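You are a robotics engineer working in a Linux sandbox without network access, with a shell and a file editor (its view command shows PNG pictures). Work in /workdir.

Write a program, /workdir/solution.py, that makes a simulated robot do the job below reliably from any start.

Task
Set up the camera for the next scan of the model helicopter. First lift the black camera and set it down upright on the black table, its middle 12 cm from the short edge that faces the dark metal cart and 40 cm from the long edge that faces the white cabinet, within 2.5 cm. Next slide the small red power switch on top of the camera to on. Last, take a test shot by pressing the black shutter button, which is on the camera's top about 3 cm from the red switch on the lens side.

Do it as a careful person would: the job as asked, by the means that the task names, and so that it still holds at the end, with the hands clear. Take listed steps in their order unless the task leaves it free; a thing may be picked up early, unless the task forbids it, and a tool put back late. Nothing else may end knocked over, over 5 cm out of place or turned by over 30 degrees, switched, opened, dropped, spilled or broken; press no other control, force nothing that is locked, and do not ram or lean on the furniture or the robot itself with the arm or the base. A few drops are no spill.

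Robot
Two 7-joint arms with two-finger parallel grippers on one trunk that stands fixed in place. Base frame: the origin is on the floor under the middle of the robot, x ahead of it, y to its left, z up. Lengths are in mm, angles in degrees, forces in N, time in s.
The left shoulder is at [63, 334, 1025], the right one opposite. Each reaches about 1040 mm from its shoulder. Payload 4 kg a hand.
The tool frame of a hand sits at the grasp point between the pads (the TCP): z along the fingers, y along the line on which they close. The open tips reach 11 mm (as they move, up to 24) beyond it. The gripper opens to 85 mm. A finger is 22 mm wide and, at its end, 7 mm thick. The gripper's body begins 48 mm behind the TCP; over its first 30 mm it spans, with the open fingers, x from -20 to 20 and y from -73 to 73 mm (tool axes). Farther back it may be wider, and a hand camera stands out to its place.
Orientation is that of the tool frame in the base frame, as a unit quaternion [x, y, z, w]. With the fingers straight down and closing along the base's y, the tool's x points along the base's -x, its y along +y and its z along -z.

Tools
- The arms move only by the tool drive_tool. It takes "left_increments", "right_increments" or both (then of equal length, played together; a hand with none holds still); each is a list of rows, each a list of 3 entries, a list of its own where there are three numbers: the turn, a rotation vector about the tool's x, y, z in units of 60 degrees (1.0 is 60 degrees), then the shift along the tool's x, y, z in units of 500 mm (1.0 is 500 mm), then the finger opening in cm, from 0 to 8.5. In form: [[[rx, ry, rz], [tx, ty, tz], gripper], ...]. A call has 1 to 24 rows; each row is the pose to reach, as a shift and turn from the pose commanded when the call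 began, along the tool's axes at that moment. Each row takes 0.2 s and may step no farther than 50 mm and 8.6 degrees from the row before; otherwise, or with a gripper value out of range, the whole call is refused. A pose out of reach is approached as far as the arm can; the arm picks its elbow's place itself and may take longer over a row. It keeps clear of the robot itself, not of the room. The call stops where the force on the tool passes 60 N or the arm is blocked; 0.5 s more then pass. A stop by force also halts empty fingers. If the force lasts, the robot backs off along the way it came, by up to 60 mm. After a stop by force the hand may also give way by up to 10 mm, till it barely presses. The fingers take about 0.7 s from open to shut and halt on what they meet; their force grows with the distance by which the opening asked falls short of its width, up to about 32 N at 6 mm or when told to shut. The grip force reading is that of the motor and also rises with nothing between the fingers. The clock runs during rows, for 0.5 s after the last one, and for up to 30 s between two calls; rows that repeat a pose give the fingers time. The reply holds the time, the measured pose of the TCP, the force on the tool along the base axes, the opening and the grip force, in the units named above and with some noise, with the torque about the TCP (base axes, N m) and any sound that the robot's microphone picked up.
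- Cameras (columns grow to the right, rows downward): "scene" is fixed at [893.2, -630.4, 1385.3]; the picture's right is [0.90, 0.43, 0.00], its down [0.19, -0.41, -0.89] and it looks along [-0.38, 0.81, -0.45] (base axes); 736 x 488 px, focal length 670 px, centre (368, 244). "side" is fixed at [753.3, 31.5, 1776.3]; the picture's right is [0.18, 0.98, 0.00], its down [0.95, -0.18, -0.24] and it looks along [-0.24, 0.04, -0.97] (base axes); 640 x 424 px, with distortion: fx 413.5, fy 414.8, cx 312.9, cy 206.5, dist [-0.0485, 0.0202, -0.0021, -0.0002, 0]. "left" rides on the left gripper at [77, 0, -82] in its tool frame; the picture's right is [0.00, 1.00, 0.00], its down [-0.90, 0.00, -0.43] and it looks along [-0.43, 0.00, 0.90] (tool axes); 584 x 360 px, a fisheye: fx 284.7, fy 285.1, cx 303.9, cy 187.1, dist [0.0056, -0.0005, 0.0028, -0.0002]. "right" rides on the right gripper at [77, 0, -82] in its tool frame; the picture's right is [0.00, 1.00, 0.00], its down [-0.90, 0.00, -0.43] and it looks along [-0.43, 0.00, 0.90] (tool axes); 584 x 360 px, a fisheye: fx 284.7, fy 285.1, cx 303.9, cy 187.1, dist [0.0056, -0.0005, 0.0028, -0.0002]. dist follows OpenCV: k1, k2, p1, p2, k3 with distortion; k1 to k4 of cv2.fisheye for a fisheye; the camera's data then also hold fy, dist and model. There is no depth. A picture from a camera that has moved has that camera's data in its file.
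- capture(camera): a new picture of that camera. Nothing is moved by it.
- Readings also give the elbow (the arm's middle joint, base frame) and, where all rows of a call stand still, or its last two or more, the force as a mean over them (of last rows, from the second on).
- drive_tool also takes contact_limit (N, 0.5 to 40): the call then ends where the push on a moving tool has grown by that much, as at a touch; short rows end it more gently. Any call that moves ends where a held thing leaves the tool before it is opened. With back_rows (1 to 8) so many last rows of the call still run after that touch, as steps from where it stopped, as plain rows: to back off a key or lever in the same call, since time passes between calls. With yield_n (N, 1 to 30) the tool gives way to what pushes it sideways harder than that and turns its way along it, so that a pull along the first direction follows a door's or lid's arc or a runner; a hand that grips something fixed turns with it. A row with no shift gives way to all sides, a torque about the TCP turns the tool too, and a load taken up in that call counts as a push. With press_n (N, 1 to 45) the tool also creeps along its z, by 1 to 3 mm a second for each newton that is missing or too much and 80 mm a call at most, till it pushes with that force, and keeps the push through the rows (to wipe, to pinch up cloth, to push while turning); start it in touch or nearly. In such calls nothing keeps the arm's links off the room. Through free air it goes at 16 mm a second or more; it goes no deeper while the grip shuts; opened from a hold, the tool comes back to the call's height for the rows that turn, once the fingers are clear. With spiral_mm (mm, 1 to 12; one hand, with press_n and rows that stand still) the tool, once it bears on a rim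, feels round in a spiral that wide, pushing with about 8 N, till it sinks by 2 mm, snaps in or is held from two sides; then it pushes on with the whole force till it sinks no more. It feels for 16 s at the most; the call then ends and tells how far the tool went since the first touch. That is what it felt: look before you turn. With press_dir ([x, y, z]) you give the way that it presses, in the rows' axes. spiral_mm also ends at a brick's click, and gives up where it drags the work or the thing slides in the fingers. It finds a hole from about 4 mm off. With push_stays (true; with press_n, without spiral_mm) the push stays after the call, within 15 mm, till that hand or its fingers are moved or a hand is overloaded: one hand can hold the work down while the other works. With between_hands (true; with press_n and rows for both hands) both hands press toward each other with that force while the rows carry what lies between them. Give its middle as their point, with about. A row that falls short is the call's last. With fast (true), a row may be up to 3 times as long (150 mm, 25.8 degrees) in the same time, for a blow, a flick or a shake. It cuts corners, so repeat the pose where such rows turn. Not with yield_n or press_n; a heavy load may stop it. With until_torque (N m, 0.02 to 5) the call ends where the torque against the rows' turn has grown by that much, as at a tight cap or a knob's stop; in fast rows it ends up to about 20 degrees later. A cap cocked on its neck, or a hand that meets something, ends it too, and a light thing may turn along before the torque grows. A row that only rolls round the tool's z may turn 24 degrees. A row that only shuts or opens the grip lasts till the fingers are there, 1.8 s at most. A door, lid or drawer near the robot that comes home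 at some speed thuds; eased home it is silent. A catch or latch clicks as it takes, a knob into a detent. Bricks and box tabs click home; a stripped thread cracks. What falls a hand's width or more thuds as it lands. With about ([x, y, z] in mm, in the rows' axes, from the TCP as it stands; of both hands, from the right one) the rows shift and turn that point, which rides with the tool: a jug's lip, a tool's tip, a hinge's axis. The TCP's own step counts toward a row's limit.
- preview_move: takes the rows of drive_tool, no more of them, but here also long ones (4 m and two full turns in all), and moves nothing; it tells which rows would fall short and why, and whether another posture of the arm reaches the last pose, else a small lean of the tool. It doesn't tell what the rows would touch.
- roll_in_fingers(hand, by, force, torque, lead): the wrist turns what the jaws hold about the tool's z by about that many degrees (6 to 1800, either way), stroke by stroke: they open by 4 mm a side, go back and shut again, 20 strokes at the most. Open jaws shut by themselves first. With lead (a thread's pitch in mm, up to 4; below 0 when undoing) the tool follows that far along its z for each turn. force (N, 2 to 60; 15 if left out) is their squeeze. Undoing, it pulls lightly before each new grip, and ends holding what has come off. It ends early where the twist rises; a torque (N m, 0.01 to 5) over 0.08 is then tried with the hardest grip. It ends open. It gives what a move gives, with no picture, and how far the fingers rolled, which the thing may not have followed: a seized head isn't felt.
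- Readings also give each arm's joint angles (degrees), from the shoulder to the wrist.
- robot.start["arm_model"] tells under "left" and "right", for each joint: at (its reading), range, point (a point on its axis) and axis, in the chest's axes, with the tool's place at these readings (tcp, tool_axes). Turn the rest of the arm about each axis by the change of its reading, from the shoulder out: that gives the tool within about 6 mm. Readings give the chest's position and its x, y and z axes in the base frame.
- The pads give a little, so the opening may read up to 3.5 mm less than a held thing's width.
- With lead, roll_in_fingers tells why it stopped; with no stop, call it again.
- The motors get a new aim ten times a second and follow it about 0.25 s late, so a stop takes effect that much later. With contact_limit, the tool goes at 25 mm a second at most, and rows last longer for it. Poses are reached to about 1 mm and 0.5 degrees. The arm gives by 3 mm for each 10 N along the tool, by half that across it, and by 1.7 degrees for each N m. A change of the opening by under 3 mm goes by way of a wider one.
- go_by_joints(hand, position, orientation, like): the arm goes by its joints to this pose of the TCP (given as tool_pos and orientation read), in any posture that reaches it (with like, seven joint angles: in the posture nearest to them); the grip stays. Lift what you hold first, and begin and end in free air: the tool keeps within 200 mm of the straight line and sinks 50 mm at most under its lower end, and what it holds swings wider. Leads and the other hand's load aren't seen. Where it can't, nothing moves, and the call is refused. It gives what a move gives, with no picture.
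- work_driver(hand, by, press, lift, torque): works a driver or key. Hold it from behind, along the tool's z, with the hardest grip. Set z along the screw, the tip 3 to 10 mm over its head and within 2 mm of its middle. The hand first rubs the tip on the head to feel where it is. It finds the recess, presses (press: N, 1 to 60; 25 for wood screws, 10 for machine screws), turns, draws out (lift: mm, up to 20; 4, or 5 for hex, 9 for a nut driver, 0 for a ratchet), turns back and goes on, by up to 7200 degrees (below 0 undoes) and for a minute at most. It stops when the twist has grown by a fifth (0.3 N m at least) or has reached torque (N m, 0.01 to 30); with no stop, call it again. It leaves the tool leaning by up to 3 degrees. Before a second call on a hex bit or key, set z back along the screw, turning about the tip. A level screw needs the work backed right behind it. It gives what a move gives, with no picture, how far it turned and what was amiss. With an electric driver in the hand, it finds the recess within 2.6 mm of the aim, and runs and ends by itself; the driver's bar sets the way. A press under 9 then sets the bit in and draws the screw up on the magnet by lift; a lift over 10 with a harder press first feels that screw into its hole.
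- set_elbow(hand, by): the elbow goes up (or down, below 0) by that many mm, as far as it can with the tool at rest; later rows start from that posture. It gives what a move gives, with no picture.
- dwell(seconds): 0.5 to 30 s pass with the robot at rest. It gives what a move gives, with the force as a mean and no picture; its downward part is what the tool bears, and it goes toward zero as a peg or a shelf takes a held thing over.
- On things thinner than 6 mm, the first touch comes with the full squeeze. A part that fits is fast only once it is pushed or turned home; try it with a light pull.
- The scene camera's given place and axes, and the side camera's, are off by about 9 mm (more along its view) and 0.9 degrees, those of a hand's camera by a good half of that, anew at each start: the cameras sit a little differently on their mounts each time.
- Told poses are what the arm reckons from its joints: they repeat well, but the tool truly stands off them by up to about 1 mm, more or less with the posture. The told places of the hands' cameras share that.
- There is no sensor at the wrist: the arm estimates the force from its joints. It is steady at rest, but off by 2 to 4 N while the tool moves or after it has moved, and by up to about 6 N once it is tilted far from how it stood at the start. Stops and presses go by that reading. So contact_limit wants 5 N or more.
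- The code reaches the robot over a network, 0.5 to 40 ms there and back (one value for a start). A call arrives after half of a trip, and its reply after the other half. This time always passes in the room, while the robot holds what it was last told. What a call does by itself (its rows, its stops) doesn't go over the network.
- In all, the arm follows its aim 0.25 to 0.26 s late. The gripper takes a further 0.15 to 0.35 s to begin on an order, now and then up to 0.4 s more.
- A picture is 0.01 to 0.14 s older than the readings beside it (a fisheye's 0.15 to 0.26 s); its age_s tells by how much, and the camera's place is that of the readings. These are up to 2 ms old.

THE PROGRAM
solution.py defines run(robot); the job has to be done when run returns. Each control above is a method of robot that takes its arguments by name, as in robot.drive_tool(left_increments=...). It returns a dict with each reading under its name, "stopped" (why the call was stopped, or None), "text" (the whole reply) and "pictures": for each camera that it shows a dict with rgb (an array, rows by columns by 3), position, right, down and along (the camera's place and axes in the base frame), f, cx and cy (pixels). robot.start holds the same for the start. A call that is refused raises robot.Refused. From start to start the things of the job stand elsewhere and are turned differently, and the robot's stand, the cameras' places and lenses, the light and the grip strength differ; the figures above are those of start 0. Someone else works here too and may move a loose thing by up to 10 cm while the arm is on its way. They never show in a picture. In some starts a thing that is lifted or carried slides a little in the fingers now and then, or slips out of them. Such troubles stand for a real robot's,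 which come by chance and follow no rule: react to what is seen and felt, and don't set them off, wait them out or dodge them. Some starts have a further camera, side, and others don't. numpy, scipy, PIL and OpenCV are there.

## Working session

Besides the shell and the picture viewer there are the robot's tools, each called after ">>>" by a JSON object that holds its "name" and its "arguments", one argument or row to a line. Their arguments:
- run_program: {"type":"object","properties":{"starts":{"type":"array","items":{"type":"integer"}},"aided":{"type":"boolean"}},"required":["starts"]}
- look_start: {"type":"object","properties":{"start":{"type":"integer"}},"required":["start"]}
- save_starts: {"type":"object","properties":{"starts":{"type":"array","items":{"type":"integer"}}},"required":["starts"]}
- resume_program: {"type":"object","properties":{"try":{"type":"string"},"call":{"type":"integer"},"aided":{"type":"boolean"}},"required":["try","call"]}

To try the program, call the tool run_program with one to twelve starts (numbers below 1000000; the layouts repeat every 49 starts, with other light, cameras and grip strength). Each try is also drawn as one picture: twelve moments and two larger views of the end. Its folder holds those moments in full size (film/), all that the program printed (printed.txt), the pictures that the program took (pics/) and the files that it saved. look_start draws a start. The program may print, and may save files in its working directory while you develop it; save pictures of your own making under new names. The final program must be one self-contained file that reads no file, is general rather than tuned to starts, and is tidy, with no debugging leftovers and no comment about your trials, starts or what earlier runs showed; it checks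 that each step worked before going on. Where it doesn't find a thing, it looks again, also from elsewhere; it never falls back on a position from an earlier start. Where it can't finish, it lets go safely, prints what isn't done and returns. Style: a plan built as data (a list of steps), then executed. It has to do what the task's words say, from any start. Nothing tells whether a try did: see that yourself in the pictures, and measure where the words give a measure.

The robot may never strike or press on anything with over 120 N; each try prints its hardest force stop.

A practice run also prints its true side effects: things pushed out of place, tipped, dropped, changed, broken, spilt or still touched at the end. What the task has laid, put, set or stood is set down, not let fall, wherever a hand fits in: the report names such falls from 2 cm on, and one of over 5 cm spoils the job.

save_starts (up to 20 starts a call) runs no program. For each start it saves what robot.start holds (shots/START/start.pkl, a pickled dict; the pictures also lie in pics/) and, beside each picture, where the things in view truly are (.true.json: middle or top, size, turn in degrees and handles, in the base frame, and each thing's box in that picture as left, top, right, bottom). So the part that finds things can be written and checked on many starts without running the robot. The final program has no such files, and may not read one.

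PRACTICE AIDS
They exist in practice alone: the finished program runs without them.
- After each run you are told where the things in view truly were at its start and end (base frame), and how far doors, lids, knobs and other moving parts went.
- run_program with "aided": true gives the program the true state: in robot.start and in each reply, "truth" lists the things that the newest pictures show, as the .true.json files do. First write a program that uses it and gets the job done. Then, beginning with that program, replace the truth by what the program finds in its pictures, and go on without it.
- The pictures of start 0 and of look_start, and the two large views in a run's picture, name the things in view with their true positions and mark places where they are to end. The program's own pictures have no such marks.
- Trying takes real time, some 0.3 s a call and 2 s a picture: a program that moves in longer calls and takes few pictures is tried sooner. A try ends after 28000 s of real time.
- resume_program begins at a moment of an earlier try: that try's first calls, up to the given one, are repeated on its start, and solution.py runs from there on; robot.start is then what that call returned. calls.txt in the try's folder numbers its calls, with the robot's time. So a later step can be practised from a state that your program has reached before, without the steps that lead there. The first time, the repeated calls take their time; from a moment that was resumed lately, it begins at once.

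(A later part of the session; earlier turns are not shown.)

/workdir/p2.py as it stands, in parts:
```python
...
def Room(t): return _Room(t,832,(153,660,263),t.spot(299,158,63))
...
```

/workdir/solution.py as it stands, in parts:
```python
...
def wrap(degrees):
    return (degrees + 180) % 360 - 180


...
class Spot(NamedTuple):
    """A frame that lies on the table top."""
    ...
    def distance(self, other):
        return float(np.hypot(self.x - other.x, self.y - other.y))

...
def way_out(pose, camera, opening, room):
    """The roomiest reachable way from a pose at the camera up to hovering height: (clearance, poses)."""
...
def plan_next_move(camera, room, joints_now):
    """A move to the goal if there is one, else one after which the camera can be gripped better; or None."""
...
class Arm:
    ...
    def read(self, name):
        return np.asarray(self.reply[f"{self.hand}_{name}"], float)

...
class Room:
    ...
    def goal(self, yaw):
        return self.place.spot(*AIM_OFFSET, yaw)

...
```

>>> {"name": "run_program", "arguments": {
  "starts": [40,41,42,43,44,45,46,47,48]
}}

```text
start 40: the program ran to its end; ended at 152 s after 120 calls; force stops 0; side effects: none; picture: runs/025_start40/film.png
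truly, at the start (base frame, mm): camera middle [589.0, 2.0, 804.0], turned 70.0 degrees; black table top [818.0, 885.0, 750.0], turned -90.0 degrees; camera power switch middle [532.0, -1.0, 843.0], slid to 0.0 (shut 0.0, open 10.0); shutter button middle [566.0, -12.0, 839.0], slid to -0.0 (shut 0.0, open 2.0); battery lid middle [546.0, -38.0, 827.0], turned to -0.0 degrees (shut 0.0, open 110.0); battery lid latch middle [545.0, -62.0, 806.0], slid to 0.0 (shut 0.0, open 14.0); lens flap middle [665.0, -10.0, 900.0], turned to 170.0 degrees (shut 0.0, open 170.0); mode dial middle [569.0, 67.0, 844.0], turned to 0.0 degrees (shut 0.0, open 120.0); zoom ring middle [618.0, 7.0, 800.0], turned to 0.0 degrees (shut 0.0, open 70.0)
truly, at the end (base frame, mm): camera middle [836.0, 17.0, 804.0], turned 55.0 degrees; black table top [818.0, 885.0, 750.0], turned -90.0 degrees; camera power switch middle [788.0, 23.0, 843.0], slid to 10.0 (shut 0.0, open 10.0); shutter button middle [810.0, 10.0, 839.0], slid to -0.0 (shut 0.0, open 2.0); lens flap middle [906.0, -14.0, 899.0], turned to 169.9 degrees (shut 0.0, open 170.0); battery lid middle [784.0, -10.0, 827.0], turned to -0.0 degrees (shut 0.0, open 110.0); mode dial middle [833.0, 85.0, 844.0], turned to 0.0 degrees (shut 0.0, open 120.0); battery lid latch middle [776.0, -33.0, 806.0], slid to 0.0 (shut 0.0, open 14.0); zoom ring middle [865.0, 15.0, 800.0], turned to 0.0 degrees (shut 0.0, open 70.0); upper rotor middle [845.0, 335.0, 944.0], turned to 0.0 degrees (shut 0.0, open 360.0); lower rotor middle [841.0, 337.0, 913.0], turned to -0.0 degrees (shut 0.0, open 360.0); model helicopter middle [835.0, 340.0, 886.0], turned -78.0 degrees; rotor switch middle [860.0, 350.0, 885.0], slid to 0.0 (shut 0.0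, open 12.0); tape strip middle [530.0, 474.0, 750.0], turned -90.0 degrees
truly, parts that move: camera power switch slides from 0 (shut) to 10 (open) mm: 0 at the start, 0 to 10 on the way, 10 at the end; shutter button slides from 0 (shut) to 2 (open) mm: -0 at the start, -0 to 1.5 on the way, -0 at the end; battery lid turns from 0 (shut) to 110 (open) degrees: -0 at the start, -0 to -0 on the way, -0 at the end; battery lid latch slides from 0 (shut) to 14 (open) mm: 0 at the start, 0 to 0 on the way, 0 at the end; lens flap turns from 0 (shut) to 170 (open) degrees: 170 at the start, 169.9 to 170 on the way, 169.9 at the end; mode dial turns from 0 (shut) to 120 (open) degrees: 0 at the start, 0 to 0 on the way, 0 at the end; zoom ring turns from 0 (shut) to 70 (open) degrees: 0 at the start, 0 to 0 on the way, 0 at the end; upper rotor turns from 0 (shut) to 360 (open) degrees: 0 at the start, 0 to 0 on the way, 0 at the end
Done: move the left arm out of the way.
Done: find the table.
Done: measure the table's edges.
Done: find the helicopter and its rotor blade.
Done: lift the camera and set it down at its place.
Done: slide the power switch to on.
Done: press the shutter button.
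Done: take the hand away and check the result.

start 41: the program ran to its end; ended at 141 s after 114 calls; force stops 0; side effects: none; picture: runs/025_start41/film.png
truly, at the start (base frame, mm): camera middle [540.0, -20.0, 804.0], turned 98.0 degrees; black table top [867.0, 835.0, 750.0], turned -90.0 degrees; camera power switch middle [491.0, -50.0, 843.0], slid to 0.0 (shut 0.0, open 10.0); shutter button middle [526.0, -43.0, 839.0], slid to -0.0 (shut 0.0, open 2.0); battery lid middle [520.0, -76.0, 827.0], turned to -0.0 degrees (shut 0.0, open 110.0); battery lid latch middle [531.0, -98.0, 806.0], slid to 0.0 (shut 0.0, open 14.0); lens flap middle [612.0, 4.0, 900.0], turned to 170.0 degrees (shut 0.0, open 170.0); mode dial middle [492.0, 27.0, 844.0], turned to 0.0 degrees (shut 0.0, open 120.0); zoom ring middle [563.0, -3.0, 800.0], turned to 0.0 degrees (shut 0.0, open 70.0)
truly, at the end (base frame, mm): camera middle [883.0, -32.0, 804.0], turned 56.0 degrees; black table top [867.0, 835.0, 750.0], turned -90.0 degrees; camera power switch middle [835.0, -27.0, 843.0], slid to 10.0 (shut 0.0, open 10.0); shutter button middle [857.0, -40.0, 839.0], slid to -0.0 (shut 0.0, open 2.0); lens flap middle [953.0, -63.0, 899.0], turned to 169.9 degrees (shut 0.0, open 170.0); battery lid middle [831.0, -60.0, 827.0], turned to -0.0 degrees (shut 0.0, open 110.0); mode dial middle [879.0, 36.0, 844.0], turned to 0.0 degrees (shut 0.0, open 120.0); battery lid latch middle [824.0, -83.0, 806.0], slid to 0.0 (shut 0.0, open 14.0); zoom ring middle [912.0, -35.0, 800.0], turned to 0.0 degrees (shut 0.0, open 70.0); upper rotor middle [895.0, 285.0, 944.0], turned to 0.0 degrees (shut 0.0, open 360.0); lower rotor middle [891.0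, 287.0, 913.0], turned to -0.0 degrees (shut 0.0, open 360.0); model helicopter middle [885.0, 290.0, 886.0], turned -78.0 degrees; rotor switch middle [910.0, 300.0, 885.0], slid to 0.0 (shut 0.0, open 12.0)
truly, parts that move: camera power switch slides from 0 (shut) to 10 (open) mm: 0 at the start, 0 to 10 on the way, 10 at the end; shutter button slides from 0 (shut) to 2 (open) mm: -0 at the start, -0 to 1.5 on the way, -0 at the end; battery lid turns from 0 (shut) to 110 (open) degrees: -0 at the start, -0 to -0 on the way, -0 at the end; battery lid latch slides from 0 (shut) to 14 (open) mm: 0 at the start, 0 to 0 on the way, 0 at the end; lens flap turns from 0 (shut) to 170 (open) degrees: 170 at the start, 169.9 to 170 on the way, 169.9 at the end; mode dial turns from 0 (shut) to 120 (open) degrees: 0 at the start, 0 to 0 on the way, 0 at the end; zoom ring turns from 0 (shut) to 70 (open) degrees: 0 at the start, 0 to 0 on the way, 0 at the end; upper rotor turns from 0 (shut) to 360 (open) degrees: 0 at the start, 0 to 0 on the way, 0 at the end
Done: move the left arm out of the way.
Done: find the table.
Done: measure the table's edges.
Done: find the helicopter and its rotor blade.
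Done: lift the camera and set it down at its place.
Done: slide the power switch to on.
Done: press the shutter button.
Done: take the hand away and check the result.

start 42: the program ran to its end; ended at 213 s after 156 calls; force stops 0; side effects: none; picture: runs/025_start42/film.png
truly, at the start (base frame, mm): camera middle [680.0, 47.0, 804.0], turned 146.0 degrees; black table top [868.0, 885.0, 750.0], turned -90.0 degrees; camera power switch middle [669.0, -9.0, 843.0], slid to 0.0 (shut 0.0, open 10.0); shutter button middle [688.0, 21.0, 839.0], slid to -0.0 (shut 0.0, open 2.0); mode dial middle [613.0, 43.0, 844.0], turned to 0.0 degrees (shut 0.0, open 120.0); lens flap middle [711.0, 117.0, 900.0], turned to 170.0 degrees (shut 0.0, open 170.0); zoom ring middle [683.0, 76.0, 800.0], turned to 0.0 degrees (shut 0.0, open 70.0)
truly, at the end (base frame, mm): camera middle [880.0, 17.0, 804.0], turned 55.0 degrees; black table top [868.0, 885.0, 750.0], turned -90.0 degrees; camera power switch middle [832.0, 23.0, 843.0], slid to 10.0 (shut 0.0, open 10.0); shutter button middle [854.0, 9.0, 839.0], slid to -0.0 (shut 0.0, open 2.0); lens flap middle [950.0, -15.0, 899.0], turned to 169.9 degrees (shut 0.0, open 170.0); battery lid middle [828.0, -11.0, 827.0], turned to -0.0 degrees (shut 0.0, open 110.0); mode dial middle [878.0, 84.0, 844.0], turned to 0.0 degrees (shut 0.0, open 120.0); battery lid latch middle [820.0, -34.0, 806.0], slid to 0.0 (shut 0.0, open 14.0); zoom ring middle [909.0, 14.0, 800.0], turned to 0.0 degrees (shut 0.0, open 70.0); upper rotor middle [895.0, 335.0, 944.0], turned to 0.0 degrees (shut 0.0, open 360.0); lower rotor middle [891.0, 337.0, 913.0], turned to -0.0 degrees (shut 0.0, open 360.0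); model helicopter middle [885.0, 340.0, 886.0], turned -78.0 degrees; rotor switch middle [910.0, 350.0, 885.0], slid to 0.0 (shut 0.0, open 12.0); tape strip middle [580.0, 474.0, 750.0], turned -90.0 degrees; large rock middle [687.0, 458.0, 800.0], turned -110.0 degrees
truly, parts that move: camera power switch slides from 0 (shut) to 10 (open) mm: 0 at the start, 0 to 10 on the way, 10 at the end; shutter button slides from 0 (shut) to 2 (open) mm: -0 at the start, -0 to 1.5 on the way, -0 at the end; mode dial turns from 0 (shut) to 120 (open) degrees: 0 at the start, 0 to 0 on the way, 0 at the end; lens flap turns from 0 (shut) to 170 (open) degrees: 170 at the start, 169.9 to 170 on the way, 169.9 at the end; zoom ring turns from 0 (shut) to 70 (open) degrees: 0 at the start, 0 to 0 on the way, 0 at the end; battery lid turns from 0 (shut) to 110 (open) degrees: -0 at the start, -0 to -0 on the way, -0 at the end; battery lid latch slides from 0 (shut) to 14 (open) mm: 0 at the start, 0 to 0 on the way, 0 at the end; upper rotor turns from 0 (shut) to 360 (open) degrees: 0 at the start, 0 to 0 on the way, 0 at the end
Done: move the left arm out of the way.
Done: find the table.
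Done: measure the table's edges.
Done: find the helicopter and its rotor blade.
Done: lift the camera and set it down at its place.
Done: slide the power switch to on.
Done: press the shutter button.
Done: take the hand away and check the result.

start 43: the program ran to its end; ended at 159 s after 119 calls; force stops 0; side effects: none; picture: runs/025_start43/film.png
truly, at the start (base frame, mm): camera middle [780.0, 81.0, 804.0], turned 21.0 degrees; black table top [868.0, 935.0, 750.0], turned -90.0 degrees; camera power switch middle [740.0, 123.0, 843.0], slid to 0.0 (shut 0.0, open 10.0); shutter button middle [754.0, 90.0, 839.0], slid to -0.0 (shut 0.0, open 2.0)
truly, at the end (base frame, mm): camera middle [885.0, 68.0, 804.0], turned 49.0 degrees; black table top [868.0, 935.0, 750.0], turned -90.0 degrees; camera power switch middle [838.0, 80.0, 843.0], slid to 10.0 (shut 0.0, open 10.0); shutter button middle [858.0, 64.0, 839.0], slid to -0.0 (shut 0.0, open 2.0); lens flap middle [951.0, 29.0, 899.0], turned to 169.9 degrees (shut 0.0, open 170.0); battery lid middle [830.0, 47.0, 827.0], turned to -0.0 degrees (shut 0.0, open 110.0); mode dial middle [890.0, 136.0, 844.0], turned to 0.0 degrees (shut 0.0, open 120.0); battery lid latch middle [820.0, 25.0, 806.0], slid to 0.0 (shut 0.0, open 14.0); zoom ring middle [913.0, 62.0, 800.0], turned to 0.0 degrees (shut 0.0, open 70.0); upper rotor middle [895.0, 385.0, 944.0], turned to 0.0 degrees (shut 0.0, open 360.0); lower rotor middle [891.0, 387.0, 913.0], turned to -0.0 degrees (shut 0.0, open 360.0); model helicopter middle [885.0, 390.0, 886.0], turned -78.0 degrees; rotor switch middle [910.0, 400.0, 885.0], slid to 0.0 (shut 0.0, open 12.0); tape strip middle [580.0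, 524.0, 750.0], turned -90.0 degrees
truly, parts that move: camera power switch slides from 0 (shut) to 10 (open) mm: 0 at the start, 0 to 10 on the way, 10 at the end; shutter button slides from 0 (shut) to 2 (open) mm: -0 at the start, -0 to 1.5 on the way, -0 at the end; battery lid turns from 0 (shut) to 110 (open) degrees: -0 at the start, -0 to -0 on the way, -0 at the end; battery lid latch slides from 0 (shut) to 14 (open) mm: 0 at the start, 0 to 0 on the way, 0 at the end; lens flap turns from 0 (shut) to 170 (open) degrees: 170 at the start, 169.9 to 170 on the way, 169.9 at the end; zoom ring turns from 0 (shut) to 70 (open) degrees: 0 at the start, 0 to 0 on the way, 0 at the end; mode dial turns from 0 (shut) to 120 (open) degrees: 0 at the start, 0 to 0 on the way, 0 at the end; upper rotor turns from 0 (shut) to 360 (open) degrees: 0 at the start, 0 to 0 on the way, 0 at the end
Done: move the left arm out of the way.
Done: find the table.
Done: measure the table's edges.
Done: find the helicopter and its rotor blade.
Done: lift the camera and set it down at its place.
Done: slide the power switch to on.
Done: press the shutter button.
Done: take the hand away and check the result.

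start 44: the program ran to its end; ended at 204 s after 154 calls; force stops 0; side effects: none; picture: runs/025_start44/film.png
truly, at the start (base frame, mm): camera middle [637.0, 13.0, 804.0], turned 170.0 degrees; black table top [818.0, 935.0, 750.0], turned -90.0 degrees; camera power switch middle [650.0, -43.0, 843.0], slid to 0.0 (shut 0.0, open 10.0); shutter button middle [654.0, -7.0, 839.0], slid to -0.0 (shut 0.0, open 2.0); lens flap middle [637.0, 89.0, 900.0], turned to 170.0 degrees (shut 0.0, open 170.0); mode dial middle [576.0, -18.0, 844.0], turned to 0.0 degrees (shut 0.0, open 120.0); zoom ring middle [628.0, 40.0, 800.0], turned to 0.0 degrees (shut 0.0, open 70.0); battery lid middle [683.0, -23.0, 827.0], turned to -0.0 degrees (shut 0.0, open 110.0)
truly, at the end (base frame, mm): camera middle [835.0, 68.0, 804.0], turned 62.0 degrees; black table top [818.0, 935.0, 750.0], turned -90.0 degrees; camera power switch middle [786.0, 68.0, 843.0], slid to 10.0 (shut 0.0, open 10.0); shutter button middle [810.0, 57.0, 839.0], slid to -0.0 (shut 0.0, open 2.0); lens flap middle [908.0, 45.0, 899.0], turned to 169.9 degrees (shut 0.0, open 170.0); battery lid middle [787.0, 34.0, 827.0], turned to -0.0 degrees (shut 0.0, open 110.0); mode dial middle [824.0, 134.0, 844.0], turned to 0.0 degrees (shut 0.0, open 120.0); battery lid latch middle [782.0, 10.0, 806.0], slid to 0.0 (shut 0.0, open 14.0); zoom ring middle [864.0, 68.0, 800.0], turned to 0.0 degrees (shut 0.0, open 70.0); upper rotor middle [845.0, 385.0, 944.0], turned to 0.0 degrees (shut 0.0, open 360.0); tape strip middle [530.0, 524.0, 750.0], turned -90.0 degrees; lower rotor middle [841.0, 387.0, 913.0], turned to -0.0 degrees (shut 0.0, open 360.0); large rock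 middle [637.0, 508.0, 800.0], turned -110.0 degrees; model helicopter middle [835.0, 390.0, 886.0], turned -78.0 degrees; rotor switch middle [860.0, 400.0, 885.0], slid to 0.0 (shut 0.0, open 12.0); tape strip middle [613.0, 617.0, 750.0], turned 0.0 degrees
truly, parts that move: camera power switch slides from 0 (shut) to 10 (open) mm: 0 at the start, 0 to 10 on the way, 10 at the end; shutter button slides from 0 (shut) to 2 (open) mm: -0 at the start, -0 to 1.5 on the way, -0 at the end; lens flap turns from 0 (shut) to 170 (open) degrees: 170 at the start, 169.9 to 170 on the way, 169.9 at the end; mode dial turns from 0 (shut) to 120 (open) degrees: 0 at the start, 0 to 0 on the way, 0 at the end; zoom ring turns from 0 (shut) to 70 (open) degrees: 0 at the start, 0 to 0 on the way, 0 at the end; battery lid turns from 0 (shut) to 110 (open) degrees: -0 at the start, -0 to -0 on the way, -0 at the end; battery lid latch slides from 0 (shut) to 14 (open) mm: 0 at the start, 0 to 0 on the way, 0 at the end; upper rotor turns from 0 (shut) to 360 (open) degrees: 0 at the start, 0 to 0 on the way, 0 at the end
Done: move the left arm out of the way.
Done: find the table.
Done: measure the table's edges.
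Done: find the helicopter and its rotor blade.
Done: lift the camera and set it down at its place.
Done: slide the power switch to on.
Done: press the shutter button.
Done: take the hand away and check the result.

start 45: the program ran to its end; ended at 160 s after 122 calls; force stops 0; side effects: none; picture: runs/025_start45/film.png
truly, at the start (base frame, mm): camera middle [473.0, -19.0, 804.0], turned -54.0 degrees; black table top [818.0, 885.0, 750.0], turned -90.0 degrees; camera power switch middle [503.0, 30.0, 843.0], slid to 0.0 (shut 0.0, open 10.0); shutter button middle [475.0, 8.0, 839.0], slid to -0.0 (shut 0.0, open 2.0); lens flap middle [420.0, -74.0, 900.0], turned to 170.0 degrees (shut 0.0, open 170.0); battery lid middle [465.0, 40.0, 827.0], turned to -0.0 degrees (shut 0.0, open 110.0); battery lid latch middle [445.0, 54.0, 806.0], slid to 0.0 (shut 0.0, open 14.0); mode dial middle [538.0, -39.0, 844.0], turned to 0.0 degrees (shut 0.0, open 120.0); zoom ring middle [461.0, -45.0, 800.0], turned to 0.0 degrees (shut 0.0, open 70.0)
truly, at the end (base frame, mm): camera middle [832.0, 17.0, 804.0], turned 62.0 degrees; black table top [818.0, 885.0, 750.0], turned -90.0 degrees; camera power switch middle [783.0, 17.0, 843.0], slid to 10.0 (shut 0.0, open 10.0); shutter button middle [807.0, 6.0, 839.0], slid to -0.0 (shut 0.0, open 2.0); lens flap middle [905.0, -6.0, 899.0], turned to 169.9 degrees (shut 0.0, open 170.0); battery lid middle [783.0, -17.0, 827.0], turned to -0.0 degrees (shut 0.0, open 110.0); mode dial middle [821.0, 84.0, 844.0], turned to 0.0 degrees (shut 0.0, open 120.0); battery lid latch middle [778.0, -40.0, 806.0], slid to 0.0 (shut 0.0, open 14.0); zoom ring middle [860.0, 18.0, 800.0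], turned to 0.0 degrees (shut 0.0, open 70.0); upper rotor middle [845.0, 335.0, 944.0], turned to 0.0 degrees (shut 0.0, open 360.0); lower rotor middle [841.0, 337.0, 913.0], turned to -0.0 degrees (shut 0.0, open 360.0); model helicopter middle [835.0, 340.0, 886.0], turned -78.0 degrees; rotor switch middle [860.0, 350.0, 885.0], slid to 0.0 (shut 0.0, open 12.0); tape strip middle [530.0, 474.0, 750.0], turned -90.0 degrees; large rock middle [637.0, 458.0, 800.0], turned -110.0 degrees
truly, parts that move: camera power switch slides from 0 (shut) to 10 (open) mm: 0 at the start, 0 to 10 on the way, 10 at the end; shutter button slides from 0 (shut) to 2 (open) mm: -0 at the start, -0 to 1.5 on the way, -0 at the end; lens flap turns from 0 (shut) to 170 (open) degrees: 170 at the start, 169.9 to 170 on the way, 169.9 at the end; battery lid turns from 0 (shut) to 110 (open) degrees: -0 at the start, -0 to -0 on the way, -0 at the end; battery lid latch slides from 0 (shut) to 14 (open) mm: 0 at the start, 0 to 0 on the way, 0 at the end; mode dial turns from 0 (shut) to 120 (open) degrees: 0 at the start, 0 to 0 on the way, 0 at the end; zoom ring turns from 0 (shut) to 70 (open) degrees: 0 at the start, 0 to 0 on the way, 0 at the end; upper rotor turns from 0 (shut) to 360 (open) degrees: 0 at the start, 0 to 0 on the way, 0 at the end
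Done: move the left arm out of the way.
Done: find the table.
Done: measure the table's edges.
Done: find the helicopter and its rotor blade.
Done: lift the camera and set it down at its place.
Done: slide the power switch to on.
Done: press the shutter button.
Done: take the hand away and check the result.

start 46: the program ran to its end; ended at 161 s after 121 calls; force stops 0; side effects: none; picture: runs/025_start46/film.png
truly, at the start (base frame, mm): camera middle [524.0, -79.0, 804.0], turned 125.0 degrees; black table top [817.0, 835.0, 750.0], turned -90.0 degrees; camera power switch middle [494.0, -128.0, 843.0], slid to 0.0 (shut 0.0, open 10.0); shutter button middle [522.0, -106.0, 839.0], slid to -0.0 (shut 0.0, open 2.0); lens flap middle [578.0, -24.0, 900.0], turned to 170.0 degrees (shut 0.0, open 170.0); mode dial middle [460.0, -58.0, 844.0], turned to 0.0 degrees (shut 0.0, open 120.0); battery lid middle [532.0, -137.0, 827.0], turned to -0.0 degrees (shut 0.0, open 110.0); battery lid latch middle [551.0, -152.0, 806.0], slid to 0.0 (shut 0.0, open 14.0); zoom ring middle [537.0, -53.0, 800.0], turned to 0.0 degrees (shut 0.0, open 70.0)
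truly, at the end (base frame, mm): camera middle [836.0, -31.0, 804.0], turned 56.0 degrees; black table top [817.0, 835.0, 750.0], turned -90.0 degrees; camera power switch middle [788.0, -25.0, 843.0], slid to 10.0 (shut 0.0, open 10.0); shutter button middle [810.0, -38.0, 839.0], slid to -0.0 (shut 0.0, open 2.0); lens flap middle [906.0, -61.0, 899.0], turned to 169.9 degrees (shut 0.0, open 170.0); battery lid middle [784.0, -59.0, 827.0], turned to -0.0 degrees (shut 0.0, open 110.0); mode dial middle [832.0, 37.0, 844.0], turned to 0.0 degrees (shut 0.0, open 120.0); battery lid latch middle [776.0, -82.0, 806.0], slid to 0.0 (shut 0.0, open 14.0); zoom ring middle [864.0, -33.0, 800.0], turned to 0.0 degrees (shut 0.0, open 70.0); upper rotor middle [845.0, 285.0, 944.0], turned to 0.0 degrees (shut 0.0, open 360.0); lower rotor middle [841.0, 287.0, 913.0], turned to -0.0 degrees (shut 0.0, open 360.0); model helicopter middle [835.0, 290.0, 886.0], turned -78.0 degrees; rotor switch middle [860.0, 300.0, 885.0], slid to 0.0 (shut 0.0, open 12.0); large rock middle [637.0, 408.0, 800.0], turned -110.0 degrees; tape strip middle [529.0, 425.0, 750.0], turned -90.0 degrees
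truly, parts that move: camera power switch slides from 0 (shut) to 10 (open) mm: 0 at the start, 0 to 10 on the way, 10 at the end; shutter button slides from 0 (shut) to 2 (open) mm: -0 at the start, -0 to 1.5 on the way, -0 at the end; lens flap turns from 0 (shut) to 170 (open) degrees: 170 at the start, 169.9 to 170 on the way, 169.9 at the end; mode dial turns from 0 (shut) to 120 (open) degrees: 0 at the start, 0 to 0 on the way, 0 at the end; battery lid turns from 0 (shut) to 110 (open) degrees: -0 at the start, -0 to -0 on the way, -0 at the end; battery lid latch slides from 0 (shut) to 14 (open) mm: 0 at the start, 0 to 0 on the way, 0 at the end; zoom ring turns from 0 (shut) to 70 (open) degrees: 0 at the start, 0 to 0 on the way, 0 at the end; upper rotor turns from 0 (shut) to 360 (open) degrees: 0 at the start, 0 to 0 on the way, 0 at the end
Done: move the left arm out of the way.
Done: find the table.
Done: measure the table's edges.
Done: find the helicopter and its rotor blade.
Done: lift the camera and set it down at its place.
Done: slide the power switch to on.
Done: press the shutter button.
Done: take the hand away and check the result.

start 47: the program ran to its end; ended at 208 s after 152 calls; force stops 0; side effects: none; picture: runs/025_start47/film.png
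truly, at the start (base frame, mm): camera middle [579.0, -17.0, 804.0], turned -146.0 degrees; black table top [868.0, 885.0, 750.0], turned -90.0 degrees; camera power switch middle [627.0, -48.0, 843.0], slid to 0.0 (shut 0.0, open 10.0); shutter button middle [606.0, -19.0, 839.0], slid to -0.0 (shut 0.0, open 2.0); mode dial middle [558.0, -81.0, 844.0], turned to 0.0 degrees (shut 0.0, open 120.0); lens flap middle [525.0, 38.0, 900.0], turned to 170.0 degrees (shut 0.0, open 170.0); zoom ring middle [553.0, -4.0, 800.0], turned to 0.0 degrees (shut 0.0, open 70.0); battery lid middle [638.0, -10.0, 827.0], turned to -0.0 degrees (shut 0.0, open 110.0); battery lid latch middle [653.0, 9.0, 806.0], slid to 0.0 (shut 0.0, open 14.0)
truly, at the end (base frame, mm): camera middle [886.0, 18.0, 804.0], turned 55.0 degrees; black table top [868.0, 885.0, 750.0], turned -90.0 degrees; camera power switch middle [837.0, 23.0, 843.0], slid to 10.0 (shut 0.0, open 10.0); shutter button middle [860.0, 10.0, 839.0], slid to -0.0 (shut 0.0, open 2.0); lens flap middle [956.0, -14.0, 899.0], turned to 169.8 degrees (shut 0.0, open 170.0); battery lid middle [833.0, -10.0, 827.0], turned to -0.0 degrees (shut 0.0, open 110.0); mode dial middle [883.0, 85.0, 844.0], turned to 0.0 degrees (shut 0.0, open 120.0); battery lid latch middle [826.0, -33.0, 806.0], slid to 0.0 (shut 0.0, open 14.0); zoom ring middle [914.0, 15.0, 800.0], turned to 0.0 degrees (shut 0.0, open 70.0); upper rotor middle [895.0, 335.0, 944.0], turned to 0.0 degrees (shut 0.0, open 360.0); lower rotor middle [891.0, 337.0, 913.0], turned to -0.0 degrees (shut 0.0, open 360.0); model helicopter middle [885.0, 340.0, 886.0], turned -78.0 degrees; rotor switch middle [910.0, 350.0, 885.0], slid to 0.0 (shut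 0.0, open 12.0)
truly, parts that move: camera power switch slides from 0 (shut) to 10 (open) mm: 0 at the start, 0 to 10 on the way, 10 at the end; shutter button slides from 0 (shut) to 2 (open) mm: -0 at the start, -0 to 1.5 on the way, -0 at the end; mode dial turns from 0 (shut) to 120 (open) degrees: 0 at the start, 0 to 0 on the way, 0 at the end; lens flap turns from 0 (shut) to 170 (open) degrees: 170 at the start, 169.8 to 170 on the way, 169.8 at the end; zoom ring turns from 0 (shut) to 70 (open) degrees: 0 at the start, 0 to 0 on the way, 0 at the end; battery lid turns from 0 (shut) to 110 (open) degrees: -0 at the start, -0 to -0 on the way, -0 at the end; battery lid latch slides from 0 (shut) to 14 (open) mm: 0 at the start, 0 to 0 on the way, 0 at the end; upper rotor turns from 0 (shut) to 360 (open) degrees: 0 at the start, 0 to 0 on the way, 0 at the end
Done: move the left arm out of the way.
Done: find the table.
Done: measure the table's edges.
Done: find the helicopter and its rotor blade.
Done: lift the camera and set it down at its place.
Done: slide the power switch to on.
Done: press the shutter button.
Done: take the hand away and check the result.

start 48: the program ran to its end; ended at 132 s after 109 calls; force stops 0; side effects: none; picture: runs/025_start48/film.png
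truly, at the start (base frame, mm): camera middle [766.0, -28.0, 804.0], turned 68.0 degrees; black table top [868.0, 835.0, 750.0], turned -90.0 degrees; camera power switch middle [708.0, -29.0, 843.0], slid to 0.0 (shut 0.0, open 10.0); shutter button middle [742.0, -41.0, 839.0], slid to -0.0 (shut 0.0, open 2.0)
truly, at the end (base frame, mm): camera middle [886.0, -32.0, 804.0], turned 55.0 degrees; black table top [868.0, 835.0, 750.0], turned -90.0 degrees; camera power switch middle [838.0, -26.0, 843.0], slid to 10.0 (shut 0.0, open 10.0); shutter button middle [860.0, -39.0, 839.0], slid to -0.0 (shut 0.0, open 2.0); lens flap middle [956.0, -63.0, 899.0], turned to 169.9 degrees (shut 0.0, open 170.0); battery lid middle [834.0, -59.0, 827.0], turned to -0.0 degrees (shut 0.0, open 110.0); mode dial middle [883.0, 36.0, 844.0], turned to 0.0 degrees (shut 0.0, open 120.0); battery lid latch middle [827.0, -82.0, 806.0], slid to 0.0 (shut 0.0, open 14.0); zoom ring middle [915.0, -34.0, 800.0], turned to 0.0 degrees (shut 0.0, open 70.0); upper rotor middle [895.0, 285.0, 944.0], turned to 0.0 degrees (shut 0.0, open 360.0); lower rotor middle [891.0, 287.0, 913.0], turned to -0.0 degrees (shut 0.0, open 360.0); model helicopter middle [885.0, 290.0, 886.0], turned -78.0 degrees; rotor switch middle [910.0, 300.0, 885.0], slid to 0.0 (shut 0.0, open 12.0)
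truly, parts that move: camera power switch slides from 0 (shut) to 10 (open) mm: 0 at the start, 0 to 10 on the way, 10 at the end; shutter button slides from 0 (shut) to 2 (open) mm: -0 at the start, -0 to 1.5 on the way, -0 at the end; battery lid turns from 0 (shut) to 110 (open) degrees: -0 at the start, -0 to -0 on the way, -0 at the end; battery lid latch slides from 0 (shut) to 14 (open) mm: 0 at the start, 0 to 0 on the way, 0 at the end; mode dial turns from 0 (shut) to 120 (open) degrees: 0 at the start, 0 to 0 on the way, 0 at the end; lens flap turns from 0 (shut) to 170 (open) degrees: 170 at the start, 169.9 to 170 on the way, 169.9 at the end; zoom ring turns from 0 (shut) to 70 (open) degrees: 0 at the start, 0 to 0 on the way, 0 at the end; upper rotor turns from 0 (shut) to 360 (open) degrees: 0 at the start, 0 to 0 on the way, 0 at the end
Done: move the left arm out of the way.
Done: find the table.
Done: measure the table's edges.
Done: find the helicopter and its rotor blade.
Done: lift the camera and set it down at its place.
Done: slide the power switch to on.
Done: press the shutter button.
Done: take the hand away and check the result.
```

```bash
cd /workdir && md5sum solution.py final_candidate_1.py && grep -n -i "open(\|start [0-9]\|trial\|debug\|truth" solution.py; python3 - <<'EOF'
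import sys
sys.argv=['x']
exec(open('/workdir/p2.py').read().split("if __name__")[0])
for s,tx,ty,x,y,yaw in [(30,350.5,-100,694,13,7),(32,400.5,-150,711,-2,39),(36,400.5,-50,685,85,-57),(43,450.5,-50,780,81,21),(48,450.5,-150,766,-28,68),(35,400.5,-100,693,42,96)]:
    room=Room(Spot(tx,ty,0)); q=np.array([20,20,0,90,0,60,-30.]); c=Spot(x,y,wrap(yaw-90)); out=[]
    for k in range(5):
        m=plan_next_move(c,room,q)
        if not m: out.append('NONE'); break
        out.append((type(m.grip).__name__,round(max(p.p[2] for p,_ in m.carry)-m.way_in[-1][0].p[2])))
        c=m.target; q=m.way_out[-1][1]
        if c.distance(room.goal(0))<1: break
    print(s,out)
EOF
```

```text
46be47aca12a19d7ce85c2d420cb8218  solution.py
46be47aca12a19d7ce85c2d420cb8218  final_candidate_1.py
30 [('Nudge', 0), ('Grip', 38)]
32 [('Grip', 38)]
36 [('Nudge', 0), ('Grip', 38)]
43 [('Grip', 38)]
48 [('Grip', 38)]
35 [('Grip', 38)]
```

View /workdir/runs/024_start30/film.png

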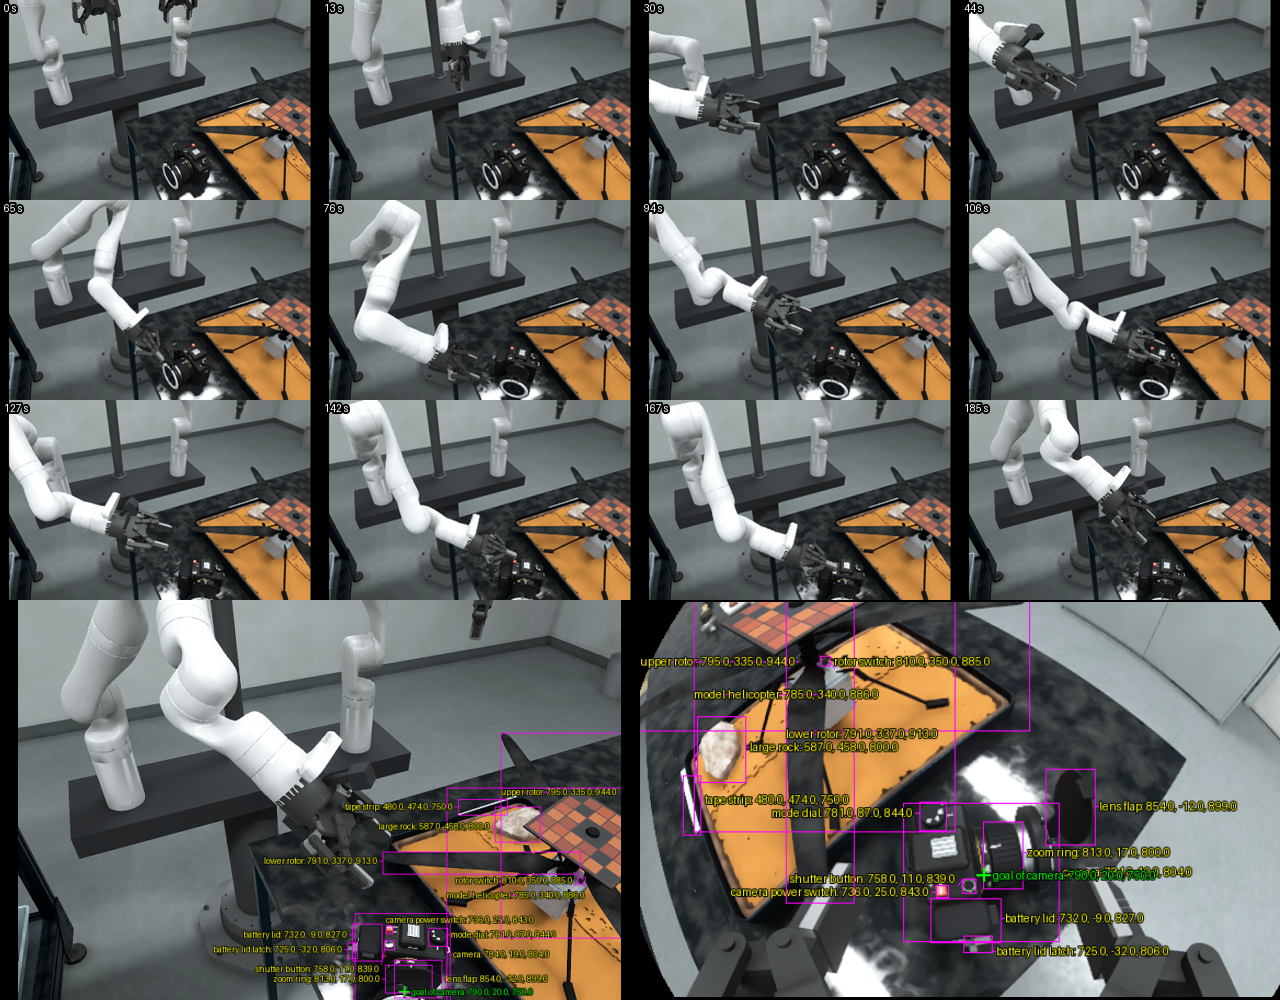

